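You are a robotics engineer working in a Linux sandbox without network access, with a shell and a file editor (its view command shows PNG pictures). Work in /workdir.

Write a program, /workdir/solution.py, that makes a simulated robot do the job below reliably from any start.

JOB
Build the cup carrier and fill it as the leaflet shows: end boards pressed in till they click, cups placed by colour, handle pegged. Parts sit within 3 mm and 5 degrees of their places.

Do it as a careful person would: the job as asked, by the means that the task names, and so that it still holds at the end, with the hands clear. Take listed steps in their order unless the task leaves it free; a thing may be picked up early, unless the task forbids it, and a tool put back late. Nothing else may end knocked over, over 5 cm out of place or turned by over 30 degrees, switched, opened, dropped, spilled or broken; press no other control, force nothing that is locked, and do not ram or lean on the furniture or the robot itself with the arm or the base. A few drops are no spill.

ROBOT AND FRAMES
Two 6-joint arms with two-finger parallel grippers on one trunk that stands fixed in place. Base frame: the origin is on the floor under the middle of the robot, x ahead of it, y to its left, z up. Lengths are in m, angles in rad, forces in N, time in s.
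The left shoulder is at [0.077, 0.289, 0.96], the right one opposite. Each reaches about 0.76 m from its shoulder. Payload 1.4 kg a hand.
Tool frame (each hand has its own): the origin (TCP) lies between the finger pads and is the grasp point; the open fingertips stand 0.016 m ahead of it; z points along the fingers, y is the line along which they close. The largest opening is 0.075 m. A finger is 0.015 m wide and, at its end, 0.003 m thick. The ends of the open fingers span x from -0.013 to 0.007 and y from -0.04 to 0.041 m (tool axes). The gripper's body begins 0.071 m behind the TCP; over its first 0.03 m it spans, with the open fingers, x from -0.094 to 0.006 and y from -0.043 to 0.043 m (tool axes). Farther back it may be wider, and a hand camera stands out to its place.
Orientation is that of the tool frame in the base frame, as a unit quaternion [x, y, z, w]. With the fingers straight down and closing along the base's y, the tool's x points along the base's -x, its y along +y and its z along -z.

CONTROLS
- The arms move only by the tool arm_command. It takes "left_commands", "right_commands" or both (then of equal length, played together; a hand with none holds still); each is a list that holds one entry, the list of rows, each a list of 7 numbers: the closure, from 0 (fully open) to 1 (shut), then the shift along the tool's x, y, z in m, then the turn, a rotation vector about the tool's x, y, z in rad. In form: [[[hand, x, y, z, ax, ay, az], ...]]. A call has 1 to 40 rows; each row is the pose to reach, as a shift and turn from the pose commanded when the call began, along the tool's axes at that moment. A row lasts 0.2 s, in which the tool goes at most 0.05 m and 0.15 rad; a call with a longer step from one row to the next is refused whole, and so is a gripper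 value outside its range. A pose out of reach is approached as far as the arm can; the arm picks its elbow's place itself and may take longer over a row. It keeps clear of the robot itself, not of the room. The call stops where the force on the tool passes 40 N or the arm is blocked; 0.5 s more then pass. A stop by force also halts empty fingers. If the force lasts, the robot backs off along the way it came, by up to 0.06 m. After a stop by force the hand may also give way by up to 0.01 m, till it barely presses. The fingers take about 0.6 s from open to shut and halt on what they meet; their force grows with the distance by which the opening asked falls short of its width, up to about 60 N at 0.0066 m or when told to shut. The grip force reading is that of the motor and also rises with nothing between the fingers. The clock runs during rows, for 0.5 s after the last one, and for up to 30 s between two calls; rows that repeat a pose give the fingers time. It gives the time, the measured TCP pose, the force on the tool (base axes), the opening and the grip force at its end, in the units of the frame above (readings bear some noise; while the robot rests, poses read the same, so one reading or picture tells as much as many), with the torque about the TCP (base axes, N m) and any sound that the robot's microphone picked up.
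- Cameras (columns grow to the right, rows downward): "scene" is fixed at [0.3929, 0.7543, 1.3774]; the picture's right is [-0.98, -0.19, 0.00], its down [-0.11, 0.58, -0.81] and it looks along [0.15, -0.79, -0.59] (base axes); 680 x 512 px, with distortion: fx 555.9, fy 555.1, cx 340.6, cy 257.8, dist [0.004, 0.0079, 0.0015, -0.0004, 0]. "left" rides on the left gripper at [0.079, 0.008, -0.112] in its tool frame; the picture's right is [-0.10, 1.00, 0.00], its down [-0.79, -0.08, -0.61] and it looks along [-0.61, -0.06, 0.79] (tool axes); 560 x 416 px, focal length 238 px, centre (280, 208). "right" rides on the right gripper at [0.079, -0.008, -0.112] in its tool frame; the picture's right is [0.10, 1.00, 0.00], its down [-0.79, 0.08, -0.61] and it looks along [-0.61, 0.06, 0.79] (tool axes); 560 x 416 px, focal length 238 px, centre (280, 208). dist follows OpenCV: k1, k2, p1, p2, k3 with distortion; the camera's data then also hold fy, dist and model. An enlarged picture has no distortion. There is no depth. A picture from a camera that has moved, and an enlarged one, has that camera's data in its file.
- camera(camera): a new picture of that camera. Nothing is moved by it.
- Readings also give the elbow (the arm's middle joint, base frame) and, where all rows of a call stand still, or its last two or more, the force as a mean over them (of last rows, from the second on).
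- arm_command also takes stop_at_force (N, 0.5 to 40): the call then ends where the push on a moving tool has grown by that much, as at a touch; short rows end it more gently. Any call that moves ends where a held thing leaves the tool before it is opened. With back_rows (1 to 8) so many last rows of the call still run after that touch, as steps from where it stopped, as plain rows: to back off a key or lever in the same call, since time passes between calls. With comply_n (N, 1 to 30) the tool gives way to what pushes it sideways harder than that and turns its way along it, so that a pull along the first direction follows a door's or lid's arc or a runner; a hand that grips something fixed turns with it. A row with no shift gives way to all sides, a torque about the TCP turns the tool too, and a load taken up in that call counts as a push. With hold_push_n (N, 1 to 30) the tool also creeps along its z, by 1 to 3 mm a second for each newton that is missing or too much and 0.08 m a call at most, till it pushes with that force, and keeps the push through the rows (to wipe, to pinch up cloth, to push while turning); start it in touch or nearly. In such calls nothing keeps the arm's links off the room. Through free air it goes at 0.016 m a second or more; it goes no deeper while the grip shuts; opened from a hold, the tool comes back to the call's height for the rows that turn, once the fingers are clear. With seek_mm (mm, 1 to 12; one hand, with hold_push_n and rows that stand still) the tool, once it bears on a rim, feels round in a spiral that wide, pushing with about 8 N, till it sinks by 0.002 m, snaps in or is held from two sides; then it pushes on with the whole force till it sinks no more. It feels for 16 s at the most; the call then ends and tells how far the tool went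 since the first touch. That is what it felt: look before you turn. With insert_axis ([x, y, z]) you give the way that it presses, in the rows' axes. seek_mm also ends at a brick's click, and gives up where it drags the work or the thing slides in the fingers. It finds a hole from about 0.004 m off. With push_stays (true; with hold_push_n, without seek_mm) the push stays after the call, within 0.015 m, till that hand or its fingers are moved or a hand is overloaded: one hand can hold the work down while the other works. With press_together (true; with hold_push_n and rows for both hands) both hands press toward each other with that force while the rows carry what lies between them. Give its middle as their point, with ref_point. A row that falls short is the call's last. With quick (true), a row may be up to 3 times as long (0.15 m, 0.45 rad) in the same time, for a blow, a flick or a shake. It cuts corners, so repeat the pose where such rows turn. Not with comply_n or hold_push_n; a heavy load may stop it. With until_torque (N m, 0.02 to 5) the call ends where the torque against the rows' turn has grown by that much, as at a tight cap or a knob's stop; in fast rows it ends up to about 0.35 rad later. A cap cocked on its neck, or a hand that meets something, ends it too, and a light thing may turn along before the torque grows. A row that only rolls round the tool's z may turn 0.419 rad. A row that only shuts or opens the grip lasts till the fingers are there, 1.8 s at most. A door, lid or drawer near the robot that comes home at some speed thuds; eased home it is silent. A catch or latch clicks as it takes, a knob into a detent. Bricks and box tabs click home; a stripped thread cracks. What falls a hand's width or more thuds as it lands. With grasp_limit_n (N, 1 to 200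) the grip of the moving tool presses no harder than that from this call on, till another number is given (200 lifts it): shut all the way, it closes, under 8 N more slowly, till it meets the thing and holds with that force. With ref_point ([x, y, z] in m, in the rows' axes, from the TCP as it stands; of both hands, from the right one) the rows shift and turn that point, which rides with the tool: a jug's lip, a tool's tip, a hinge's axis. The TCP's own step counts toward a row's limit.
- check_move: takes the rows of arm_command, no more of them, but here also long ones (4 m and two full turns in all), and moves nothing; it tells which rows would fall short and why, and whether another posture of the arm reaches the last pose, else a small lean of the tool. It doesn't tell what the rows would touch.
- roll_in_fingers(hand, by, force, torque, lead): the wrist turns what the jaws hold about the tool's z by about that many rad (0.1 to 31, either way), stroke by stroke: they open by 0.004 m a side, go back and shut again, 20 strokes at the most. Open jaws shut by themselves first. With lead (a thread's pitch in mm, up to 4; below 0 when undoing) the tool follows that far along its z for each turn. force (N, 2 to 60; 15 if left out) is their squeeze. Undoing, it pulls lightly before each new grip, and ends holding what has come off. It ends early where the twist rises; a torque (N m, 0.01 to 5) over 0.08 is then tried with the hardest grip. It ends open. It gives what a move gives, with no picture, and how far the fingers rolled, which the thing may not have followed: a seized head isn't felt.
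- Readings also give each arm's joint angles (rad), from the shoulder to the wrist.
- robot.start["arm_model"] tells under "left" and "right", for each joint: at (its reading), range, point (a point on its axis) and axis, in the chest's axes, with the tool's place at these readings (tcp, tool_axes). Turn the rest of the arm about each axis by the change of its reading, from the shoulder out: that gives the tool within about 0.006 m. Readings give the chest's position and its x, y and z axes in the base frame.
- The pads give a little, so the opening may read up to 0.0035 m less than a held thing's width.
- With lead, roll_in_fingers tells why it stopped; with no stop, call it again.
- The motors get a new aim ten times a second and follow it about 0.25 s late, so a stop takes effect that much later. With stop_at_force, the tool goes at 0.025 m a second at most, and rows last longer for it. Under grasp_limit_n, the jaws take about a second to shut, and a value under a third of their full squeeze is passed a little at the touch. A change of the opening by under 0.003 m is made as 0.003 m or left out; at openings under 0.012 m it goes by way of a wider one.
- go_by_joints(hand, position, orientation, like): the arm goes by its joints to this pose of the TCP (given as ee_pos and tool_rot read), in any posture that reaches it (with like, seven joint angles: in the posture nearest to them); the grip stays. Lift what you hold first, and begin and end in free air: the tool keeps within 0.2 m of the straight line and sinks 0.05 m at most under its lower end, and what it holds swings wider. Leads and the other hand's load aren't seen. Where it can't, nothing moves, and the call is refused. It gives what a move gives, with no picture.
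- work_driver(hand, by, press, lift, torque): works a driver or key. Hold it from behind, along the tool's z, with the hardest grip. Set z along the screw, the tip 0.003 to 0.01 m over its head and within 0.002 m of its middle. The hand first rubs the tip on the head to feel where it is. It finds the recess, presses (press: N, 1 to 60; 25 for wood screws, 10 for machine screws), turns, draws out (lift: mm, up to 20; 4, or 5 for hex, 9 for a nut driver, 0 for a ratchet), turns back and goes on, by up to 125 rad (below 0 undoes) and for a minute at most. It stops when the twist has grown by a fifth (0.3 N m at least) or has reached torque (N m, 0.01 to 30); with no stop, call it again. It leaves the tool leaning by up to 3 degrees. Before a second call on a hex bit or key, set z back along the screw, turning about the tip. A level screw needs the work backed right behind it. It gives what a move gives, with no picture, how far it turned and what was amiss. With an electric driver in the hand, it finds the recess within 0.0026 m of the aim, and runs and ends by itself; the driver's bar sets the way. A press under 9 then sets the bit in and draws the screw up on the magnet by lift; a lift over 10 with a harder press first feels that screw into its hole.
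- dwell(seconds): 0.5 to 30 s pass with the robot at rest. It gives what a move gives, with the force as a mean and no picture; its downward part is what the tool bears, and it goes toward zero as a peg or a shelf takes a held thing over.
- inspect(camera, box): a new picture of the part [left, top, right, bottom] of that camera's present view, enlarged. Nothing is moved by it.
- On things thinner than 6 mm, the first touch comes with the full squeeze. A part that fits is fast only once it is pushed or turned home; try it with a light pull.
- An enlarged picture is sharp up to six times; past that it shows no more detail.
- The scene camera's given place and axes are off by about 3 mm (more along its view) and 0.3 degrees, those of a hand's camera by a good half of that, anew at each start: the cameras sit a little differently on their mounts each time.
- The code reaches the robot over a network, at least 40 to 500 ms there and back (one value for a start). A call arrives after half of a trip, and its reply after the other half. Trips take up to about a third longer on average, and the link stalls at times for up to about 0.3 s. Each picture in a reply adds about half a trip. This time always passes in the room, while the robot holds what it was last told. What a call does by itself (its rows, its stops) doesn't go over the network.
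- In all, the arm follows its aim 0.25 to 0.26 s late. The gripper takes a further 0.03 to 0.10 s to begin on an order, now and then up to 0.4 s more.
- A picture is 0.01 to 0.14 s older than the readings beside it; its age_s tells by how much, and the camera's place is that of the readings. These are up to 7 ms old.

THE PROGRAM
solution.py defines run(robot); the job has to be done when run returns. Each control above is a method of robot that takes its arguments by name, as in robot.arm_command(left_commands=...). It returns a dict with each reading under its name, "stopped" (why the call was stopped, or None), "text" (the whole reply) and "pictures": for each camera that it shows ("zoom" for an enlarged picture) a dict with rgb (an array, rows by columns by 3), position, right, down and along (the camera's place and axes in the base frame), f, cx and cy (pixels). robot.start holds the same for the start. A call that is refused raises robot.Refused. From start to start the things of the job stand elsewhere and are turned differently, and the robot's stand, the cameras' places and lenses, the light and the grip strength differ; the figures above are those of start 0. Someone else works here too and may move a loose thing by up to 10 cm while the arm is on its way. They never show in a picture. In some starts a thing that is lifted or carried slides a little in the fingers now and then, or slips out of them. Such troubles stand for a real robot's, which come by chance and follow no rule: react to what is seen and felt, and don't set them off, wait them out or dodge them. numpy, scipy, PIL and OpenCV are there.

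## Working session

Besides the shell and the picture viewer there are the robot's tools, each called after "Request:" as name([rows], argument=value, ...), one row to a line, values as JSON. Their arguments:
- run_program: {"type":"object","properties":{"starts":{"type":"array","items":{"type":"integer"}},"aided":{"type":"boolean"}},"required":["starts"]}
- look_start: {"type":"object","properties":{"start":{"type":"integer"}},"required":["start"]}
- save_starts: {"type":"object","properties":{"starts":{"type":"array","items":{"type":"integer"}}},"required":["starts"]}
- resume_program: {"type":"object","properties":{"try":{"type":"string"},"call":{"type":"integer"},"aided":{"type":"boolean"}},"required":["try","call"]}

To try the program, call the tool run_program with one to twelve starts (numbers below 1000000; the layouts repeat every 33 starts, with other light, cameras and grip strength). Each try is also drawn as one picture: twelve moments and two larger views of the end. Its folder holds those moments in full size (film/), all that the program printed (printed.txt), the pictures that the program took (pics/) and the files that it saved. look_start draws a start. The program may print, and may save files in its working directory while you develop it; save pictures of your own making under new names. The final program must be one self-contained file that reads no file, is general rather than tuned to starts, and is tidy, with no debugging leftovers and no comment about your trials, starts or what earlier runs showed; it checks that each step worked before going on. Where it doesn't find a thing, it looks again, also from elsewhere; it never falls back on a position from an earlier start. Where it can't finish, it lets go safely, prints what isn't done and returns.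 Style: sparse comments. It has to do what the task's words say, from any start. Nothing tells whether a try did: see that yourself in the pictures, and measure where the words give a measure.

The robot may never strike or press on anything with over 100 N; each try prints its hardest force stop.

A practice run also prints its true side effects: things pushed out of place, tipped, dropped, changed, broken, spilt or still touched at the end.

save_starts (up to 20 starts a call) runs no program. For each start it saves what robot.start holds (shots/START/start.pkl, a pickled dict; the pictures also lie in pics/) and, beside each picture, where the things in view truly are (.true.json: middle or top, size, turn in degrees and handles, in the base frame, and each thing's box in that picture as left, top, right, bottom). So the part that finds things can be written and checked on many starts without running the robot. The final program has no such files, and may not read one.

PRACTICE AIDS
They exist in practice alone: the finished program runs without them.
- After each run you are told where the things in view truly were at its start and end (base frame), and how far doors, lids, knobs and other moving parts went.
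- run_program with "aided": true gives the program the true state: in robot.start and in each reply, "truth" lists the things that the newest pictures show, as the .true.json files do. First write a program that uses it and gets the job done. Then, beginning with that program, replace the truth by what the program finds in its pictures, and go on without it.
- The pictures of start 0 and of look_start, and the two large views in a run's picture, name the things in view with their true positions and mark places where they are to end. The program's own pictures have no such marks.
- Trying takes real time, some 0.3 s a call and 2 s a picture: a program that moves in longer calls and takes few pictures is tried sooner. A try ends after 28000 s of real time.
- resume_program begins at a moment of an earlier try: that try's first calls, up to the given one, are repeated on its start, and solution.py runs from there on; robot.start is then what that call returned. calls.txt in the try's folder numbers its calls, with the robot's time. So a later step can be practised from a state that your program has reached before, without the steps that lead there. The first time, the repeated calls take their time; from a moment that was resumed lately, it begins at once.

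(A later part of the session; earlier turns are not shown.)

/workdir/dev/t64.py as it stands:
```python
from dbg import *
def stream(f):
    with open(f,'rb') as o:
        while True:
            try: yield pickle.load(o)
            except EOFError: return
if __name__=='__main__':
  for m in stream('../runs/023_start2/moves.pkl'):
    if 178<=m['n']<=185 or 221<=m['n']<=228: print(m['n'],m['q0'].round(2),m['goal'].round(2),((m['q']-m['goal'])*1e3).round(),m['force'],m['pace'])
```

Request:
run_program(starts=[66,73,78,79,80,81,82,83,84,85,86,87], aided=true)

```text
start 66: the program ran to its end; ended at 1096 s after 510 calls; force stops 0; side effects: none; picture: runs/034_start66/film.png
truly, at the start (base frame, m): carrier base middle [0.545, 0.001, 0.737], turned 2.0 degrees; long slat middle [0.549, 0.226, 0.761], turned 28.0 degrees; long slat middle [0.565, 0.194, 0.761], turned 28.0 degrees; long slat middle [0.582, 0.162, 0.761], turned 28.0 degrees; cross slat middle [0.515, 0.29, 0.757], turned -62.0 degrees; cross slat middle [0.532, 0.258, 0.757], turned -62.0 degrees; tall tea cup middle [0.396, -0.245, 0.766], turned -97.0 degrees; tall tea cup middle [0.543, -0.332, 0.766], turned 21.0 degrees; tall tea cup middle [0.428, -0.321, 0.766], turned 84.0 degrees; tall tea cup middle [0.518, -0.185, 0.766], turned -84.0 degrees; tall tea cup middle [0.609, -0.191, 0.766], turned -4.0 degrees; tall tea cup middle [0.589, -0.418, 0.766], turned -80.0 degrees; handle bar middle [0.653, -0.356, 0.738], turned -84.0 degrees; handle peg middle [0.379, -0.417, 0.737], turned 164.0 degrees; handle peg middle [0.496, -0.498, 0.737], turned -126.0 degrees; end board middle [0.482, 0.354, 0.805], turned -62.0 degrees
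truly, at the end (base frame, m): carrier base middle [0.408, 0.004, 0.737], turned -87.0 degrees; long slat middle [0.347, 0.001, 0.761], turned 93.0 degrees; long slat middle [0.471, 0.008, 0.761], turned -87.0 degrees; long slat middle [0.409, 0.004, 0.761], turned -87.0 degrees; cross slat middle [0.406, 0.035, 0.765], turned -87.0 degrees; cross slat middle [0.41, -0.027, 0.765], turned 93.0 degrees; tall tea cup middle [0.396, -0.245, 0.766], turned -97.0 degrees; tall tea cup middle [0.543, -0.332, 0.766], turned 21.0 degrees; tall tea cup middle [0.428, -0.321, 0.766], turned 84.0 degrees; tall tea cup middle [0.518, -0.185, 0.766], turned -84.0 degrees; tall tea cup middle [0.609, -0.191, 0.766], turned -4.0 degrees; tall tea cup middle [0.589, -0.418, 0.766], turned -80.0 degrees; handle bar middle [0.638, -0.358, 0.738], turned -77.0 degrees; handle peg middle [0.379, -0.417, 0.737], turned 164.0 degrees; handle peg middle [0.496, -0.498, 0.737], turned -126.0 degrees; end board middle [0.414, -0.089, 0.806], turned -87.0 degrees
the long slat was let go
the cross slat was let go
the end board was let go
the carrier is built, filled and pegged

start 73: the program ran to its end; ended at 1019 s after 506 calls; force stops 0; side effects: none; picture: runs/034_start73/film.png
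truly, at the start (base frame, m): carrier base middle [0.473, -0.019, 0.737], turned 97.0 degrees; long slat middle [0.453, 0.28, 0.761], turned 18.0 degrees; long slat middle [0.464, 0.245, 0.761], turned 18.0 degrees; long slat middle [0.475, 0.211, 0.761], turned 18.0 degrees; cross slat middle [0.431, 0.348, 0.757], turned -72.0 degrees; cross slat middle [0.442, 0.314, 0.757], turned -72.0 degrees; tall tea cup middle [0.333, -0.156, 0.766], turned 19.0 degrees; tall tea cup middle [0.376, -0.232, 0.766], turned 14.0 degrees; tall tea cup middle [0.284, -0.269, 0.766], turned -158.0 degrees; tall tea cup middle [0.537, -0.205, 0.766], turned 12.0 degrees; tall tea cup middle [0.468, -0.21, 0.766], turned -1.0 degrees; tall tea cup middle [0.512, -0.295, 0.766], turned 30.0 degrees; handle bar middle [0.71, -0.327, 0.738], turned -15.0 degrees; handle peg middle [0.392, -0.33, 0.737], turned 163.0 degrees; handle peg middle [0.44, -0.422, 0.761], turned 4.0 degrees; end board middle [0.408, 0.417, 0.805], turned -72.0 degrees
truly, at the end (base frame, m): carrier base middle [0.374, 0.009, 0.737], turned 81.0 degrees; long slat middle [0.313, 0.018, 0.761], turned -99.0 degrees; long slat middle [0.435, -0.001, 0.761], turned 81.0 degrees; long slat middle [0.374, 0.008, 0.761], turned -99.0 degrees; cross slat middle [0.378, 0.039, 0.765], turned -99.0 degrees; cross slat middle [0.369, -0.022, 0.765], turned 81.0 degrees; tall tea cup middle [0.333, -0.156, 0.766], turned 19.0 degrees; tall tea cup middle [0.376, -0.232, 0.766], turned 14.0 degrees; tall tea cup middle [0.284, -0.269, 0.766], turned -158.0 degrees; tall tea cup middle [0.537, -0.205, 0.766], turned 12.0 degrees; tall tea cup middle [0.468, -0.21, 0.766], turned -1.0 degrees; tall tea cup middle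 [0.512, -0.295, 0.766], turned 30.0 degrees; handle bar middle [0.71, -0.327, 0.738], turned -15.0 degrees; handle peg middle [0.392, -0.33, 0.737], turned 163.0 degrees; handle peg middle [0.44, -0.422, 0.761], turned 4.0 degrees; end board middle [0.388, 0.101, 0.806], turned -99.0 degrees
the long slat was let go
the cross slat was let go
the end board was let go
the carrier is built, filled and pegged

start 78: the program ran to its end; ended at 989 s after 489 calls; force stops 0; side effects: none; picture: runs/034_start78/film.png
truly, at the start (base frame, m): carrier base middle [0.421, -0.002, 0.737], turned 97.0 degrees; long slat middle [0.424, 0.287, 0.761], turned 7.0 degrees; long slat middle [0.428, 0.251, 0.761], turned 7.0 degrees; long slat middle [0.432, 0.215, 0.761], turned 7.0 degrees; cross slat middle [0.415, 0.358, 0.757], turned -83.0 degrees; cross slat middle [0.419, 0.323, 0.757], turned -83.0 degrees; tall tea cup middle [0.273, -0.196, 0.766], turned 102.0 degrees; tall tea cup middle [0.376, -0.262, 0.766], turned -148.0 degrees; tall tea cup middle [0.251, -0.276, 0.766], turned 5.0 degrees; tall tea cup middle [0.503, -0.203, 0.766], turned -6.0 degrees; tall tea cup middle [0.392, -0.179, 0.766], turned -83.0 degrees; tall tea cup middle [0.559, -0.311, 0.766], turned -34.0 degrees; handle bar middle [0.561, 0.037, 0.738], turned 84.0 degrees; handle peg middle [0.439, -0.369, 0.737], turned -45.0 degrees; handle peg middle [0.342, -0.395, 0.761], turned 107.0 degrees; end board middle [0.406, 0.43, 0.805], turned -83.0 degrees
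truly, at the end (base frame, m): carrier base middle [0.41, 0.023, 0.737], turned 98.0 degrees; long slat middle [0.349, 0.015, 0.761], turned -82.0 degrees; long slat middle [0.472, 0.031, 0.761], turned -83.0 degrees; long slat middle [0.41, 0.023, 0.761], turned -83.0 degrees; cross slat middle [0.406, 0.054, 0.765], turned -82.0 degrees; cross slat middle [0.414, -0.007, 0.765], turned -82.0 degrees; tall tea cup middle [0.273, -0.196, 0.766], turned 102.0 degrees; tall tea cup middle [0.376, -0.262, 0.766], turned -148.0 degrees; tall tea cup middle [0.251, -0.276, 0.766], turned 5.0 degrees; tall tea cup middle [0.503, -0.203, 0.766], turned -6.0 degrees; tall tea cup middle [0.392, -0.179, 0.766], turned -83.0 degrees; tall tea cup middle [0.559, -0.311, 0.766], turned -34.0 degrees; handle bar middle [0.561, 0.037, 0.738], turned 84.0 degrees; handle peg middle [0.439, -0.369, 0.737], turned -45.0 degrees; handle peg middle [0.342, -0.395, 0.761], turned 107.0 degrees; end board middle [0.398, 0.116, 0.806], turned 98.0 degrees
the long slat was let go
the long slat slid in the fingers
the cross slat was let go
the end board was let go
the end board was missed
the carrier is built, filled and pegged

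start 79: the program ran to its end; ended at 1799 s after 844 calls; force stops 0; side effects: none; picture: runs/034_start79/film.png
truly, at the start (base frame, m): carrier base middle [0.463, 0.048, 0.737], turned -35.0 degrees; long slat middle [0.476, 0.286, 0.761], turned -3.0 degrees; long slat middle [0.474, 0.25, 0.761], turned -3.0 degrees; long slat middle [0.472, 0.214, 0.761], turned -3.0 degrees; cross slat middle [0.48, 0.358, 0.757], turned -93.0 degrees; cross slat middle [0.478, 0.322, 0.757], turned -93.0 degrees; tall tea cup middle [0.411, -0.141, 0.766], turned -10.0 degrees; tall tea cup middle [0.461, -0.233, 0.766], turned 46.0 degrees; tall tea cup middle [0.364, -0.269, 0.766], turned 67.0 degrees; tall tea cup middle [0.557, -0.158, 0.766], turned -4.0 degrees; tall tea cup middle [0.49, -0.152, 0.766], turned 2.0 degrees; tall tea cup middle [0.663, -0.252, 0.766], turned -87.0 degrees; handle bar middle [0.66, 0.006, 0.738], turned -91.0 degrees; handle peg middle [0.538, -0.426, 0.737], turned 167.0 degrees; handle peg middle [0.624, -0.202, 0.737], turned -91.0 degrees; end board middle [0.485, 0.43, 0.805], turned -93.0 degrees
truly, at the end (base frame, m): carrier base middle [0.408, 0.031, 0.737], turned -94.0 degrees; long slat middle [0.408, 0.031, 0.761], turned -94.0 degrees; long slat middle [0.346, 0.035, 0.761], turned -94.0 degrees; long slat middle [0.47, 0.027, 0.761], turned -94.0 degrees; cross slat middle [0.406, 0.0, 0.765], turned -94.0 degrees; cross slat middle [0.41, 0.062, 0.765], turned -94.0 degrees; tall tea cup middle [0.435, -0.032, 0.78], turned 43.0 degrees; tall tea cup middle [0.382, 0.096, 0.78], turned 101.0 degrees; tall tea cup middle [0.44, 0.028, 0.78], turned 107.0 degrees; tall tea cup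 middle [0.378, 0.033, 0.78], turned 47.0 degrees; tall tea cup middle [0.373, -0.029, 0.78], turned 86.0 degrees; tall tea cup middle [0.442, 0.091, 0.78], turned 17.0 degrees; handle bar middle [0.408, 0.031, 0.857], turned -94.0 degrees; handle peg middle [0.415, 0.137, 0.866], turned -35.0 degrees; handle peg middle [0.4, -0.076, 0.866], turned -170.0 degrees; end board middle [0.414, 0.124, 0.806], turned -94.0 degrees
the peg is not where it was
off its place: blue cup by 3.8 mm

start 80: the program ran to its end; ended at 2895 s after 1228 calls; force stops 0; side effects: none; picture: runs/034_start80/film.png
truly, at the start (base frame, m): carrier base middle [0.365, 0.032, 0.737], turned -45.0 degrees; long slat middle [0.336, 0.288, 0.761], turned 3.0 degrees; long slat middle [0.338, 0.252, 0.761], turned 3.0 degrees; long slat middle [0.339, 0.216, 0.761], turned 3.0 degrees; cross slat middle [0.332, 0.36, 0.757], turned -87.0 degrees; cross slat middle [0.334, 0.324, 0.757], turned -87.0 degrees; tall tea cup middle [0.317, -0.166, 0.766], turned -15.0 degrees; tall tea cup middle [0.33, -0.239, 0.766], turned -92.0 degrees; tall tea cup middle [0.238, -0.181, 0.766], turned 62.0 degrees; tall tea cup middle [0.465, -0.147, 0.766], turned 2.0 degrees; tall tea cup middle [0.395, -0.157, 0.766], turned -13.0 degrees; tall tea cup middle [0.471, -0.237, 0.766], turned 4.0 degrees; handle bar middle [0.623, -0.246, 0.738], turned 68.0 degrees; handle peg middle [0.297, -0.383, 0.737], turned -13.0 degrees; handle peg middle [0.485, -0.362, 0.737], turned 43.0 degrees; end board middle [0.329, 0.432, 0.805], turned -87.0 degrees
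truly, at the end (base frame, m): carrier base middle [0.481, 0.148, 0.737], turned -134.0 degrees; long slat middle [0.436, 0.191, 0.761], turned -134.0 degrees; long slat middle [0.481, 0.148, 0.761], turned -134.0 degrees; long slat middle [0.526, 0.105, 0.761], turned -134.0 degrees; cross slat middle [0.46, 0.125, 0.765], turned 47.0 degrees; cross slat middle [0.502, 0.171, 0.765], turned -134.0 degrees; tall tea cup middle [0.502, 0.214, 0.78], turned -178.0 degrees; tall tea cup middle [0.462, 0.082, 0.78], turned -13.0 degrees; tall tea cup middle [0.459, 0.171, 0.78], turned -82.0 degrees; tall tea cup middle [0.504, 0.127, 0.78], turned 50.0 degrees; tall tea cup middle [0.416, 0.124, 0.78], turned 35.0 degrees; tall tea cup middle [0.546, 0.172, 0.78], turned 35.0 degrees; handle bar middle [0.48, 0.147, 0.857], turned -134.0 degrees; handle peg middle [0.406, 0.071, 0.866], turned 148.0 degrees; handle peg middle [0.554, 0.225, 0.866], turned 117.0 degrees; end board middle [0.545, 0.215, 0.806], turned 46.0 degrees
the long slat slipped out of the left hand
the long slat slid in the fingers
the green cup slipped out of the left hand
the white cup slipped out of the right hand
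the handle bar slipped out of the right hand
the handle bar was missed
the handle bar was missed
the handle bar does not go in
the carrier is built, filled and pegged

start 81: the program ran to its end; ended at 1528 s after 786 calls; force stops 0; side effects: none; picture: runs/034_start81/film.png
truly, at the start (base frame, m): carrier base middle [0.598, -0.062, 0.737], turned -6.0 degrees; long slat middle [0.431, 0.289, 0.761], turned -4.0 degrees; long slat middle [0.428, 0.253, 0.761], turned -4.0 degrees; long slat middle [0.426, 0.217, 0.761], turned -4.0 degrees; cross slat middle [0.435, 0.361, 0.757], turned -94.0 degrees; cross slat middle [0.433, 0.325, 0.757], turned -94.0 degrees; tall tea cup middle [0.369, -0.203, 0.766], turned -72.0 degrees; tall tea cup middle [0.484, -0.299, 0.766], turned 1.0 degrees; tall tea cup middle [0.351, -0.333, 0.766], turned 116.0 degrees; tall tea cup middle [0.61, -0.212, 0.766], turned 2.0 degrees; tall tea cup middle [0.448, -0.224, 0.766], turned -20.0 degrees; tall tea cup middle [0.567, -0.285, 0.766], turned -10.0 degrees; handle bar middle [0.751, -0.356, 0.738], turned 36.0 degrees; handle peg middle [0.427, -0.35, 0.737], turned -101.0 degrees; handle peg middle [0.591, -0.421, 0.737], turned -47.0 degrees; end board middle [0.44, 0.433, 0.805], turned -94.0 degrees
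truly, at the end (base frame, m): carrier base middle [0.411, -0.002, 0.737], turned -96.0 degrees; long slat middle [0.411, -0.002, 0.761], turned -96.0 degrees; long slat middle [0.473, -0.008, 0.761], turned -96.0 degrees; long slat middle [0.35, 0.005, 0.761], turned -96.0 degrees; cross slat middle [0.408, -0.033, 0.765], turned -96.0 degrees; cross slat middle [0.414, 0.029, 0.765], turned -96.0 degrees; tall tea cup middle [0.435, -0.066, 0.78], turned 26.0 degrees; tall tea cup middle [0.387, 0.064, 0.78], turned 83.0 degrees; tall tea cup middle [0.381, 0.002, 0.78], turned -176.0 degrees; tall tea cup middle [0.443, -0.005, 0.78], turned 24.0 degrees; tall tea cup middle [0.373, -0.059, 0.78], turned 80.0 degrees; tall tea cup middle [0.45, 0.057, 0.78], turned 103.0 degrees; handle bar middle [0.411, -0.002, 0.857], turned 84.0 degrees; handle peg middle [0.423, 0.104, 0.866], turned -31.0 degrees; handle peg middle [0.399, -0.108, 0.866], turned 167.0 degrees; end board middle [0.421, 0.091, 0.806], turned -97.0 degrees
the carrier is built, filled and pegged

start 82: the program ran to its end; ended at 1682 s after 872 calls; force stops 0; side effects: none; picture: runs/034_start82/film.png
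truly, at the start (base frame, m): carrier base middle [0.468, -0.023, 0.737], turned 38.0 degrees; long slat middle [0.541, 0.246, 0.761], turned -26.0 degrees; long slat middle [0.525, 0.213, 0.761], turned -26.0 degrees; long slat middle [0.51, 0.181, 0.761], turned -26.0 degrees; cross slat middle [0.573, 0.31, 0.757], turned -116.0 degrees; cross slat middle [0.557, 0.278, 0.757], turned -116.0 degrees; tall tea cup middle [0.349, -0.199, 0.766], turned 83.0 degrees; tall tea cup middle [0.5, -0.35, 0.766], turned 6.0 degrees; tall tea cup middle [0.421, -0.276, 0.766], turned 17.0 degrees; tall tea cup middle [0.685, -0.069, 0.766], turned -170.0 degrees; tall tea cup middle [0.517, -0.214, 0.766], turned 6.0 degrees; tall tea cup middle [0.6, -0.263, 0.766], turned 42.0 degrees; handle bar middle [0.675, -0.261, 0.738], turned -83.0 degrees; handle peg middle [0.396, -0.433, 0.761], turned -33.0 degrees; handle peg middle [0.555, -0.41, 0.737], turned 2.0 degrees; end board middle [0.604, 0.375, 0.805], turned -116.0 degrees
truly, at the end (base frame, m): carrier base middle [0.413, -0.002, 0.737], turned 97.0 degrees; long slat middle [0.475, 0.006, 0.761], turned -83.0 degrees; long slat middle [0.413, -0.002, 0.761], turned -83.0 degrees; long slat middle [0.352, -0.009, 0.761], turned 97.0 degrees; cross slat middle [0.417, -0.033, 0.765], turned -83.0 degrees; cross slat middle [0.409, 0.029, 0.765], turned -83.0 degrees; tall tea cup middle [0.452, -0.058, 0.78], turned 149.0 degrees; tall tea cup middle [0.375, 0.057, 0.78], turned 73.0 degrees; tall tea cup middle [0.382, -0.005, 0.78], turned 84.0 degrees; tall tea cup middle [0.445, 0.002, 0.78], turned -153.0 degrees; tall tea cup middle [0.389, -0.067, 0.78], turned 136.0 degrees; tall tea cup middle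 [0.438, 0.064, 0.78], turned 154.0 degrees; handle bar middle [0.413, -0.001, 0.857], turned 97.0 degrees; handle peg middle [0.426, -0.108, 0.866], turned 82.0 degrees; handle peg middle [0.4, 0.106, 0.866], turned -69.0 degrees; end board middle [0.424, -0.094, 0.806], turned -83.0 degrees
the white cup is not where it was
the peg slipped out of the right hand
the carrier is built, filled and pegged

start 83: the program ran to its end; ended at 1536 s after 873 calls; force stops 0; side effects: none; picture: runs/034_start83/film.png
truly, at the start (base frame, m): carrier base middle [0.464, -0.009, 0.737], turned 162.0 degrees; long slat middle [0.398, 0.274, 0.761], turned -22.0 degrees; long slat middle [0.385, 0.241, 0.761], turned -22.0 degrees; long slat middle [0.372, 0.207, 0.761], turned -22.0 degrees; cross slat middle [0.424, 0.341, 0.757], turned -112.0 degrees; cross slat middle [0.411, 0.308, 0.757], turned -112.0 degrees; tall tea cup middle [0.346, -0.175, 0.766], turned 151.0 degrees; tall tea cup middle [0.375, -0.305, 0.766], turned -76.0 degrees; tall tea cup middle [0.267, -0.345, 0.766], turned 53.0 degrees; tall tea cup middle [0.626, -0.171, 0.766], turned -1.0 degrees; tall tea cup middle [0.462, -0.219, 0.766], turned 23.0 degrees; tall tea cup middle [0.561, -0.369, 0.766], turned -109.0 degrees; handle bar middle [0.656, -0.384, 0.738], turned -93.0 degrees; handle peg middle [0.356, -0.47, 0.737], turned 51.0 degrees; handle peg middle [0.453, -0.467, 0.737], turned 142.0 degrees; end board middle [0.451, 0.408, 0.805], turned -112.0 degrees
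truly, at the end (base frame, m): carrier base middle [0.381, 0.004, 0.737], turned 103.0 degrees; long slat middle [0.381, 0.004, 0.761], turned -77.0 degrees; long slat middle [0.321, -0.009, 0.761], turned -77.0 degrees; long slat middle [0.442, 0.017, 0.761], turned -77.0 degrees; cross slat middle [0.388, -0.026, 0.765], turned -77.0 degrees; cross slat middle [0.374, 0.034, 0.765], turned -77.0 degrees; tall tea cup middle [0.339, 0.059, 0.78], turned -166.0 degrees; tall tea cup middle [0.426, -0.049, 0.78], turned 25.0 degrees; tall tea cup middle [0.351, -0.002, 0.78], turned -160.0 degrees; tall tea cup middle [0.413, 0.011, 0.78], turned 41.0 degrees; tall tea cup middle [0.364, -0.063, 0.78], turned 140.0 degrees; tall tea cup middle [0.398, 0.073, 0.78], turned 24.0 degrees; handle bar middle [0.381, 0.005, 0.857], turned -77.0 degrees; handle peg middle [0.404, -0.1, 0.866], turned -166.0 degrees; handle peg middle [0.356, 0.11, 0.866], turned -170.0 degrees; end board middle [0.402, -0.086, 0.806], turned 103.0 degrees
the carrier is built, filled and pegged

start 84: the program ran to its end; ended at 1949 s after 949 calls; force stops 0; side effects: none; picture: runs/034_start84/film.png
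truly, at the start (base frame, m): carrier base middle [0.424, 0.07, 0.737], turned -71.0 degrees; long slat middle [0.376, 0.337, 0.761], turned 15.0 degrees; long slat middle [0.385, 0.303, 0.761], turned 15.0 degrees; long slat middle [0.395, 0.268, 0.761], turned 15.0 degrees; cross slat middle [0.357, 0.407, 0.757], turned -75.0 degrees; cross slat middle [0.367, 0.372, 0.757], turned -75.0 degrees; tall tea cup middle [0.302, -0.178, 0.766], turned -51.0 degrees; tall tea cup middle [0.399, -0.261, 0.766], turned 74.0 degrees; tall tea cup middle [0.299, -0.274, 0.766], turned -177.0 degrees; tall tea cup middle [0.535, -0.172, 0.766], turned 26.0 degrees; tall tea cup middle [0.45, -0.146, 0.766], turned 74.0 degrees; tall tea cup middle [0.546, -0.264, 0.766], turned 179.0 degrees; handle bar middle [0.599, -0.099, 0.738], turned 87.0 degrees; handle peg middle [0.337, -0.377, 0.737], turned 132.0 degrees; handle peg middle [0.533, -0.365, 0.737], turned 41.0 degrees; end board middle [0.339, 0.476, 0.805], turned -75.0 degrees
truly, at the end (base frame, m): carrier base middle [0.441, 0.018, 0.737], turned -65.0 degrees; long slat middle [0.385, -0.008, 0.761], turned -65.0 degrees; long slat middle [0.442, 0.018, 0.761], turned -65.0 degrees; long slat middle [0.498, 0.044, 0.761], turned -65.0 degrees; cross slat middle [0.455, -0.01, 0.765], turned -65.0 degrees; cross slat middle [0.428, 0.046, 0.765], turned -65.0 degrees; tall tea cup middle [0.388, 0.062, 0.78], turned -144.0 degrees; tall tea cup middle [0.496, -0.025, 0.78], turned 55.0 degrees; tall tea cup middle [0.471, 0.032, 0.78], turned 134.0 degrees; tall tea cup middle [0.413, 0.005, 0.78], turned -39.0 degrees; tall tea cup middle [0.444, 0.087, 0.78], turned -21.0 degrees; tall tea cup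 middle [0.44, -0.053, 0.78], turned 148.0 degrees; handle bar middle [0.441, 0.018, 0.857], turned 114.0 degrees; handle peg middle [0.397, 0.115, 0.866], turned 36.0 degrees; handle peg middle [0.485, -0.08, 0.866], turned 176.0 degrees; end board middle [0.403, 0.103, 0.806], turned 115.0 degrees
the cross slat slid in the fingers
the blue cup is not where it was
the base is not where it was
the carrier is built, filled and pegged

start 85: the program ran to its end; ended at 1519 s after 863 calls; force stops 0; side effects: none; picture: runs/034_start85/film.png
truly, at the start (base frame, m): carrier base middle [0.494, 0.006, 0.737], turned 5.0 degrees; long slat middle [0.503, 0.303, 0.761], turned 19.0 degrees; long slat middle [0.515, 0.269, 0.761], turned 19.0 degrees; long slat middle [0.527, 0.236, 0.761], turned 19.0 degrees; cross slat middle [0.479, 0.371, 0.757], turned -71.0 degrees; cross slat middle [0.491, 0.337, 0.757], turned -71.0 degrees; tall tea cup middle [0.359, -0.134, 0.766], turned -131.0 degrees; tall tea cup middle [0.43, -0.258, 0.766], turned -174.0 degrees; tall tea cup middle [0.368, -0.326, 0.766], turned 177.0 degrees; tall tea cup middle [0.617, -0.127, 0.766], turned -111.0 degrees; tall tea cup middle [0.504, -0.187, 0.766], turned 82.0 degrees; tall tea cup middle [0.602, -0.295, 0.766], turned -168.0 degrees; handle bar middle [0.67, 0.045, 0.738], turned -78.0 degrees; handle peg middle [0.387, -0.397, 0.737], turned 80.0 degrees; handle peg middle [0.459, -0.442, 0.737], turned 74.0 degrees; end board middle [0.455, 0.439, 0.805], turned -71.0 degrees
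truly, at the end (base frame, m): carrier base middle [0.412, 0.03, 0.737], turned -84.0 degrees; long slat middle [0.474, 0.036, 0.761], turned -84.0 degrees; long slat middle [0.35, 0.023, 0.761], turned -84.0 degrees; long slat middle [0.412, 0.03, 0.761], turned -84.0 degrees; cross slat middle [0.415, -0.001, 0.765], turned -84.0 degrees; cross slat middle [0.409, 0.061, 0.765], turned -84.0 degrees; tall tea cup middle [0.45, -0.027, 0.78], turned -21.0 degrees; tall tea cup middle [0.376, 0.09, 0.78], turned -110.0 degrees; tall tea cup middle [0.382, 0.027, 0.78], turned -104.0 degrees; tall tea cup middle [0.444, 0.032, 0.78], turned -78.0 degrees; tall tea cup middle [0.388, -0.034, 0.78], turned 126.0 degrees; tall tea cup middle [0.437, 0.095, 0.78], turned -60.0 degrees; handle bar middle [0.412, 0.029, 0.857], turned -85.0 degrees; handle peg middle [0.422, -0.077, 0.866], turned -174.0 degrees; handle peg middle [0.403, 0.136, 0.866], turned 21.0 degrees; end board middle [0.421, -0.063, 0.806], turned -84.0 degrees
the carrier is built, filled and pegged

start 86: the program ran to its end; ended at 1807 s after 958 calls; force stops 0; side effects: none; picture: runs/034_start86/film.png
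truly, at the start (base frame, m): carrier base middle [0.387, 0.017, 0.737], turned 140.0 degrees; long slat middle [0.549, 0.283, 0.761], turned -2.0 degrees; long slat middle [0.548, 0.247, 0.761], turned -2.0 degrees; long slat middle [0.547, 0.211, 0.761], turned -2.0 degrees; cross slat middle [0.552, 0.355, 0.757], turned -92.0 degrees; cross slat middle [0.55, 0.319, 0.757], turned -92.0 degrees; tall tea cup middle [0.308, -0.162, 0.766], turned 8.0 degrees; tall tea cup middle [0.475, -0.233, 0.766], turned -4.0 degrees; tall tea cup middle [0.361, -0.256, 0.766], turned -64.0 degrees; tall tea cup middle [0.593, -0.161, 0.766], turned 4.0 degrees; tall tea cup middle [0.486, -0.16, 0.766], turned 8.0 degrees; tall tea cup middle [0.615, -0.243, 0.766], turned 123.0 degrees; handle bar middle [0.604, 0.054, 0.738], turned -107.0 degrees; handle peg middle [0.441, -0.283, 0.737], turned -123.0 degrees; handle peg middle [0.326, -0.367, 0.737], turned -119.0 degrees; end board middle [0.554, 0.427, 0.805], turned -92.0 degrees
truly, at the end (base frame, m): carrier base middle [0.385, -0.001, 0.737], turned 80.0 degrees; long slat middle [0.385, 0.0, 0.761], turned -100.0 degrees; long slat middle [0.446, -0.011, 0.761], turned -100.0 degrees; long slat middle [0.324, 0.01, 0.761], turned -100.0 degrees; cross slat middle [0.38, -0.031, 0.765], turned -99.0 degrees; cross slat middle [0.39, 0.03, 0.765], turned -100.0 degrees; tall tea cup middle [0.405, -0.065, 0.78], turned 90.0 degrees; tall tea cup middle [0.366, 0.066, 0.78], turned 31.0 degrees; tall tea cup middle [0.355, 0.005, 0.78], turned -13.0 degrees; tall tea cup middle [0.417, -0.005, 0.78], turned 25.0 degrees; tall tea cup middle [0.344, -0.055, 0.78], turned 31.0 degrees; tall tea cup middle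 [0.426, 0.057, 0.78], turned -140.0 degrees; handle bar middle [0.386, 0.001, 0.857], turned -100.0 degrees; handle peg middle [0.404, 0.106, 0.866], turned 9.0 degrees; handle peg middle [0.367, -0.105, 0.866], turned 160.0 degrees; end board middle [0.37, -0.092, 0.806], turned -100.0 degrees
the green cup is not where it was
the carrier is built, filled and pegged

start 87: the program ran to its end; ended at 1587 s after 830 calls; force stops 0; side effects: none; picture: runs/034_start87/film.png
truly, at the start (base frame, m): carrier base middle [0.55, 0.009, 0.737], turned -15.0 degrees; long slat middle [0.517, 0.276, 0.761], turned 33.0 degrees; long slat middle [0.536, 0.246, 0.761], turned 33.0 degrees; long slat middle [0.556, 0.216, 0.761], turned 33.0 degrees; cross slat middle [0.477, 0.336, 0.757], turned -57.0 degrees; cross slat middle [0.497, 0.306, 0.757], turned -57.0 degrees; tall tea cup middle [0.439, -0.271, 0.766], turned -98.0 degrees; tall tea cup middle [0.518, -0.291, 0.766], turned 10.0 degrees; tall tea cup middle [0.4, -0.381, 0.766], turned -124.0 degrees; tall tea cup middle [0.634, -0.159, 0.766], turned -173.0 degrees; tall tea cup middle [0.496, -0.15, 0.766], turned -118.0 degrees; tall tea cup middle [0.736, -0.278, 0.766], turned 73.0 degrees; handle bar middle [0.736, -0.046, 0.738], turned 100.0 degrees; handle peg middle [0.468, -0.363, 0.737], turned -179.0 degrees; handle peg middle [0.625, -0.398, 0.737], turned 98.0 degrees; end board middle [0.437, 0.396, 0.805], turned -57.0 degrees
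truly, at the end (base frame, m): carrier base middle [0.465, 0.012, 0.737], turned -88.0 degrees; long slat middle [0.527, 0.015, 0.761], turned -88.0 degrees; long slat middle [0.403, 0.01, 0.761], turned -88.0 degrees; long slat middle [0.465, 0.012, 0.761], turned -88.0 degrees; cross slat middle [0.466, -0.018, 0.765], turned -88.0 degrees; cross slat middle [0.463, 0.043, 0.765], turned -88.0 degrees; tall tea cup middle [0.498, -0.048, 0.78], turned -155.0 degrees; tall tea cup middle [0.432, 0.074, 0.78], turned 73.0 degrees; tall tea cup middle [0.435, 0.012, 0.78], turned -31.0 degrees; tall tea cup middle [0.495, 0.013, 0.78], turned -139.0 degrees; tall tea cup middle [0.438, -0.051, 0.78], turned 19.0 degrees; tall tea cup middle [0.493, 0.074, 0.78], turned 32.0 degrees; handle bar middle [0.736, -0.046, 0.738], turned 100.0 degrees; handle peg middle [0.468, -0.363, 0.737], turned -179.0 degrees; handle peg middle [0.625, -0.398, 0.737], turned 98.0 degrees; end board middle [0.461, 0.105, 0.806], turned -88.0 degrees
the green cup is not where it was
the handle bar was missed
the handle bar was missed
the handle bar was missed
the handle bar was missed
the handle bar was missed
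the handle bar was missed
the handle bar was missed
giving up: the handle bar was missed, time and again
not put in: handle bar, peg, peg
```

```bash
cd /workdir/dev; export OMP_NUM_THREADS=1; python t74.py 034 2>&1 | tail -12; F='travel\|checkpoint\|seen\|watch\|again \[\|fallen\|nudge'; echo == 87; awk '/SALVAGE handle|PLAN handle|rake/{p=1} p' ../runs/034_start87/log.txt | grep -v "$F" | grep "rake\|handle\|UPSET\|drag" | cut -c1-235 | head -40; tail -40 ../runs/034_start87/log.txt | cut -c1-200
```

```text
034_start66 
034_start73 
034_start78 
034_start79 g0.9/0.4 g1.4/1.7 w1.5/1.4 w0.9/0.7 b0.2/0.7 b1.0/3.8 bar0.0/0.9 peg0.8/0.8t1 peg1.0/0.7t1
034_start80 g0.7/0.7 g1.4/0.8 w1.7/1.7 w0.7/1.0 b0.5/0.6 b0.6/0.8 bar1.4/1.2t180 peg1.3/0.9t1 peg0.9/1.1t1
034_start81 g0.9/0.5 g0.9/1.1 w0.9/1.0 w1.0/1.1 b1.5/0.8 b1.6/0.6 bar0.2/0.5 peg0.9/0.4 peg1.0/0.7
034_start82 g1.8/1.3 g1.0/1.3 w0.7/0.3 w1.1/1.0 b0.8/0.5 b1.7/1.1 bar0.8/1.0 peg0.1/0.8t1 peg1.6/1.6
034_start83 g2.1/1.9 g1.1/0.7 w0.7/0.8 w1.6/1.7 b0.6/0.3 b1.6/1.2 bar0.9/0.9 peg0.8/0.8t1 peg2.3/1.5t1
034_start84 g0.8/0.8 g0.5/0.9 w1.7/1.3 w0.3/0.8 b0.4/0.8 b1.9/1.7 bar0.5/0.4 peg0.4/0.7t2 peg1.5/0.8t3
034_start85 g2.0/1.7 g2.0/2.0 w0.9/0.8 w1.5/1.0 b1.2/0.8 b0.6/0.4 bar0.8/0.7 peg0.8/1.0t2 peg1.8/1.2
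034_start86 g1.9/1.3 g1.2/1.8 w0.6/0.4 w1.5/1.1 b1.5/0.8 b1.6/0.8 bar1.8/1.2 peg1.5/0.9t1 peg1.1/0.9
034_start87 g0.5/0.0 g1.2/0.4 w1.5/1.3 w1.0/2.1 b1.6/0.8 b1.5/2.1
== 87
712 1336s PLAN handle bar left True 8.7 [-116.4    0.    11.3    0.   145.     0. ] 0.022500001117080504 0.004312178700821524 [ 0.2837  0.4945  1.6571  0.701   0.9691 -1.2079]
724 1363s UPSET the handle bar was missed
724 1363s PLAN handle bar left True 8.8 [-116.4    0.    11.3    0.   145.     0. ] 0.02249999917543466 0.0043121787008214155 [ 0.2776  0.4987  1.6454  0.7177  0.9636 -1.2133]
734 1378s UPSET the handle bar was missed
737 1387s again handle bar 1 0.66 [0.4497 0.5478 0.738 ]
739 1390s again handle bar 2 0.63 [0.4546 0.5464 0.738 ]
741 1396s again handle bar 3 0.63 [0.4546 0.5464 0.738 ]
743 1404s again handle bar 4 0.63 [0.4546 0.5464 0.738 ]
743 1404s PLAN handle bar left True 8.7 [-116.4    0.    11.3    0.   145.     0. ] 0.022499999983607633 0.00431217870082143 [ 0.284   0.4946  1.6613  0.6967  0.9723 -1.2081]
754 1425s UPSET the handle bar was missed
756 1428s again handle bar 1 0.71 [0.4488 0.5475 0.738 ]
758 1432s again handle bar 2 0.64 [0.4539 0.5455 0.738 ]
760 1437s again handle bar 3 0.64 [0.4539 0.5455 0.738 ]
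762 1446s again handle bar 4 0.64 [0.4539 0.5455 0.738 ]
762 1446s PLAN handle bar left True 8.7 [-116.4    0.    11.3    0.   145.     0. ] 0.02250000000351593 0.00431217870082143 [ 0.284   0.4946  1.6613  0.6967  0.9723 -1.2081]
773 1467s UPSET the handle bar was missed
775 1471s again handle bar 1 0.66 [0.4437 0.5453 0.738 ]
777 1474s again handle bar 2 0.64 [0.4526 0.5445 0.738 ]
779 1479s again handle bar 3 0.64 [0.4526 0.5445 0.738 ]
781 1488s again handle bar 4 0.64 [0.4526 0.5445 0.738 ]
781 1488s PLAN handle bar left True 8.7 [-116.4    0.    11.3    0.   145.     0. ] 0.022499999936921755 0.00431217870082143 [ 0.284   0.4946  1.6613  0.6967  0.9723 -1.2081]
793 1511s UPSET the handle bar was missed
795 1514s again handle bar 1 0.72 [0.4486 0.5445 0.738 ]
797 1517s again handle bar 2 0.64 [0.4548 0.5438 0.738 ]
799 1523s again handle bar 3 0.64 [0.4548 0.5438 0.738 ]
801 1531s again handle bar 4 0.64 [0.4548 0.5438 0.738 ]
801 1531s PLAN handle bar left True 8.7 [-116.4    0.    11.3    0.   145.     0. ] 0.02250000001327923 0.00431217870082143 [ 0.284   0.4946  1.6613  0.6967  0.9723 -1.2081]
812 1553s UPSET the handle bar was missed
814 1556s again handle bar 1 0.69 [0.4544 0.5443 0.738 ]
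816 1559s again handle bar 2 0.65 [0.4536 0.5438 0.738 ]
818 1565s again handle bar 3 0.65 [0.4536 0.5438 0.738 ]
818 1565s PLAN handle bar left True 8.7 [-116.4    0.    11.3    0.   145.     0. ] 0.022500000004955556 0.00431217870082143 [ 0.284   0.4946  1.6613  0.6967  0.9723 -1.2081]
829 1584s UPSET the handle bar was missed
784 1497s look [1.6] [0.74] 8 [ 1.2 -3.8  2.2 -0.   0.2  0.4] [0.68, 1.09] 0.7 [0.7]
786 1499s look [2.9] [0.73] 3 [ 1.5  0.3 -1.9 -0.1 -0.1 -0. ] [1.08, 1.09] 0.73 [0.73]
789 1504s at [-1.   1.2 -1.3 -0.1 -0.3  0.2]
790 1506s shut 0.0 [-0.6  1.3 -1.2 -0.1 -0.2  0.1]
793 1511s UPSET the handle bar was missed
793 1511s checkpoint
793 1511s travel left [0, 1, 0]
795 1514s again handle bar 1 0.72 [0.4486 0.5445 0.738 ]
795 1514s travel left [0, 1, 0]
797 1517s again handle bar 2 0.64 [0.4548 0.5438 0.738 ]
797 1517s travel left [0, 1, 0]
799 1523s again handle bar 3 0.64 [0.4548 0.5438 0.738 ]
799 1523s fallen [0.1 0.  0.  0.  0.  0.  0.  0.  0.  0. ]
799 1523s combed 0.0 [454.5 550.  738.    0.    0.    0.9]
799 1523s travel left [0, 1, 0]
801 1531s again handle bar 4 0.64 [0.4548 0.5438 0.738 ]
801 1531s PLAN handle bar left True 8.7 [-116.4    0.    11.3    0.   145.     0. ] 0.02250000001327923 0.00431217870082143 [ 0.284   0.4946  1.6613  0.6967  0.9723 -1.2081]
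802 1534s travel left [0, 1, 0]
804 1540s look [1.6] [0.71] 8 [ 2.7 -3.9  1.  -0.   0.2  0.3] [0.59, 1.05] 0.69 [0.69]
806 1542s look [2.9] [0.74] 1 [ 0.   0.2 -1.6 -0.   0.1 -0. ] [1.09, 1.1] 0.73 [0.73]
808 1546s at [-1.6  2.5 -0.2 -0.5 -0.2  0.1]
809 1548s shut 0.0 [-1.3  2.8 -0.3 -0.5 -0.3  0.2]
812 1553s UPSET the handle bar was missed
812 1553s checkpoint
812 1553s travel left [0, 1, 0]
814 1556s again handle bar 1 0.69 [0.4544 0.5443 0.738 ]
814 1556s travel left [0, 1, 0]
816 1559s again handle bar 2 0.65 [0.4536 0.5438 0.738 ]
816 1559s travel left [0, 1, 0]
818 1565s again handle bar 3 0.65 [0.4536 0.5438 0.738 ]
818 1565s PLAN handle bar left True 8.7 [-116.4    0.    11.3    0.   145.     0. ] 0.022500000004955556 0.00431217870082143 [ 0.284   0.4946  1.6613  0.6967  0.9723 -1.2081]
819 1567s travel left [0, 1, 0]
821 1571s look [1.7] [0.75] 9 [ 2.1 -4.7  1.   0.1  0.1  0.1] [0.68, 0.8, 1.11] 0.73 [0.73]
823 1573s look [3.0] [0.73] 2 [-0.3  0.7 -0.9 -0.2 -0.   0.1] [1.09, 1.09] 0.72 [0.72]
825 1577s at [-2.   1.4 -0.3 -0.3 -0.3  0.4]
826 1579s shut 0.0 [-2.3  1.5 -0.2 -0.4 -0.3  0.4]
829 1584s UPSET the handle bar was missed
829 1584s checkpoint
829 1584s travel left [0, 1, 0]
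830 1587s end 1832 211
```

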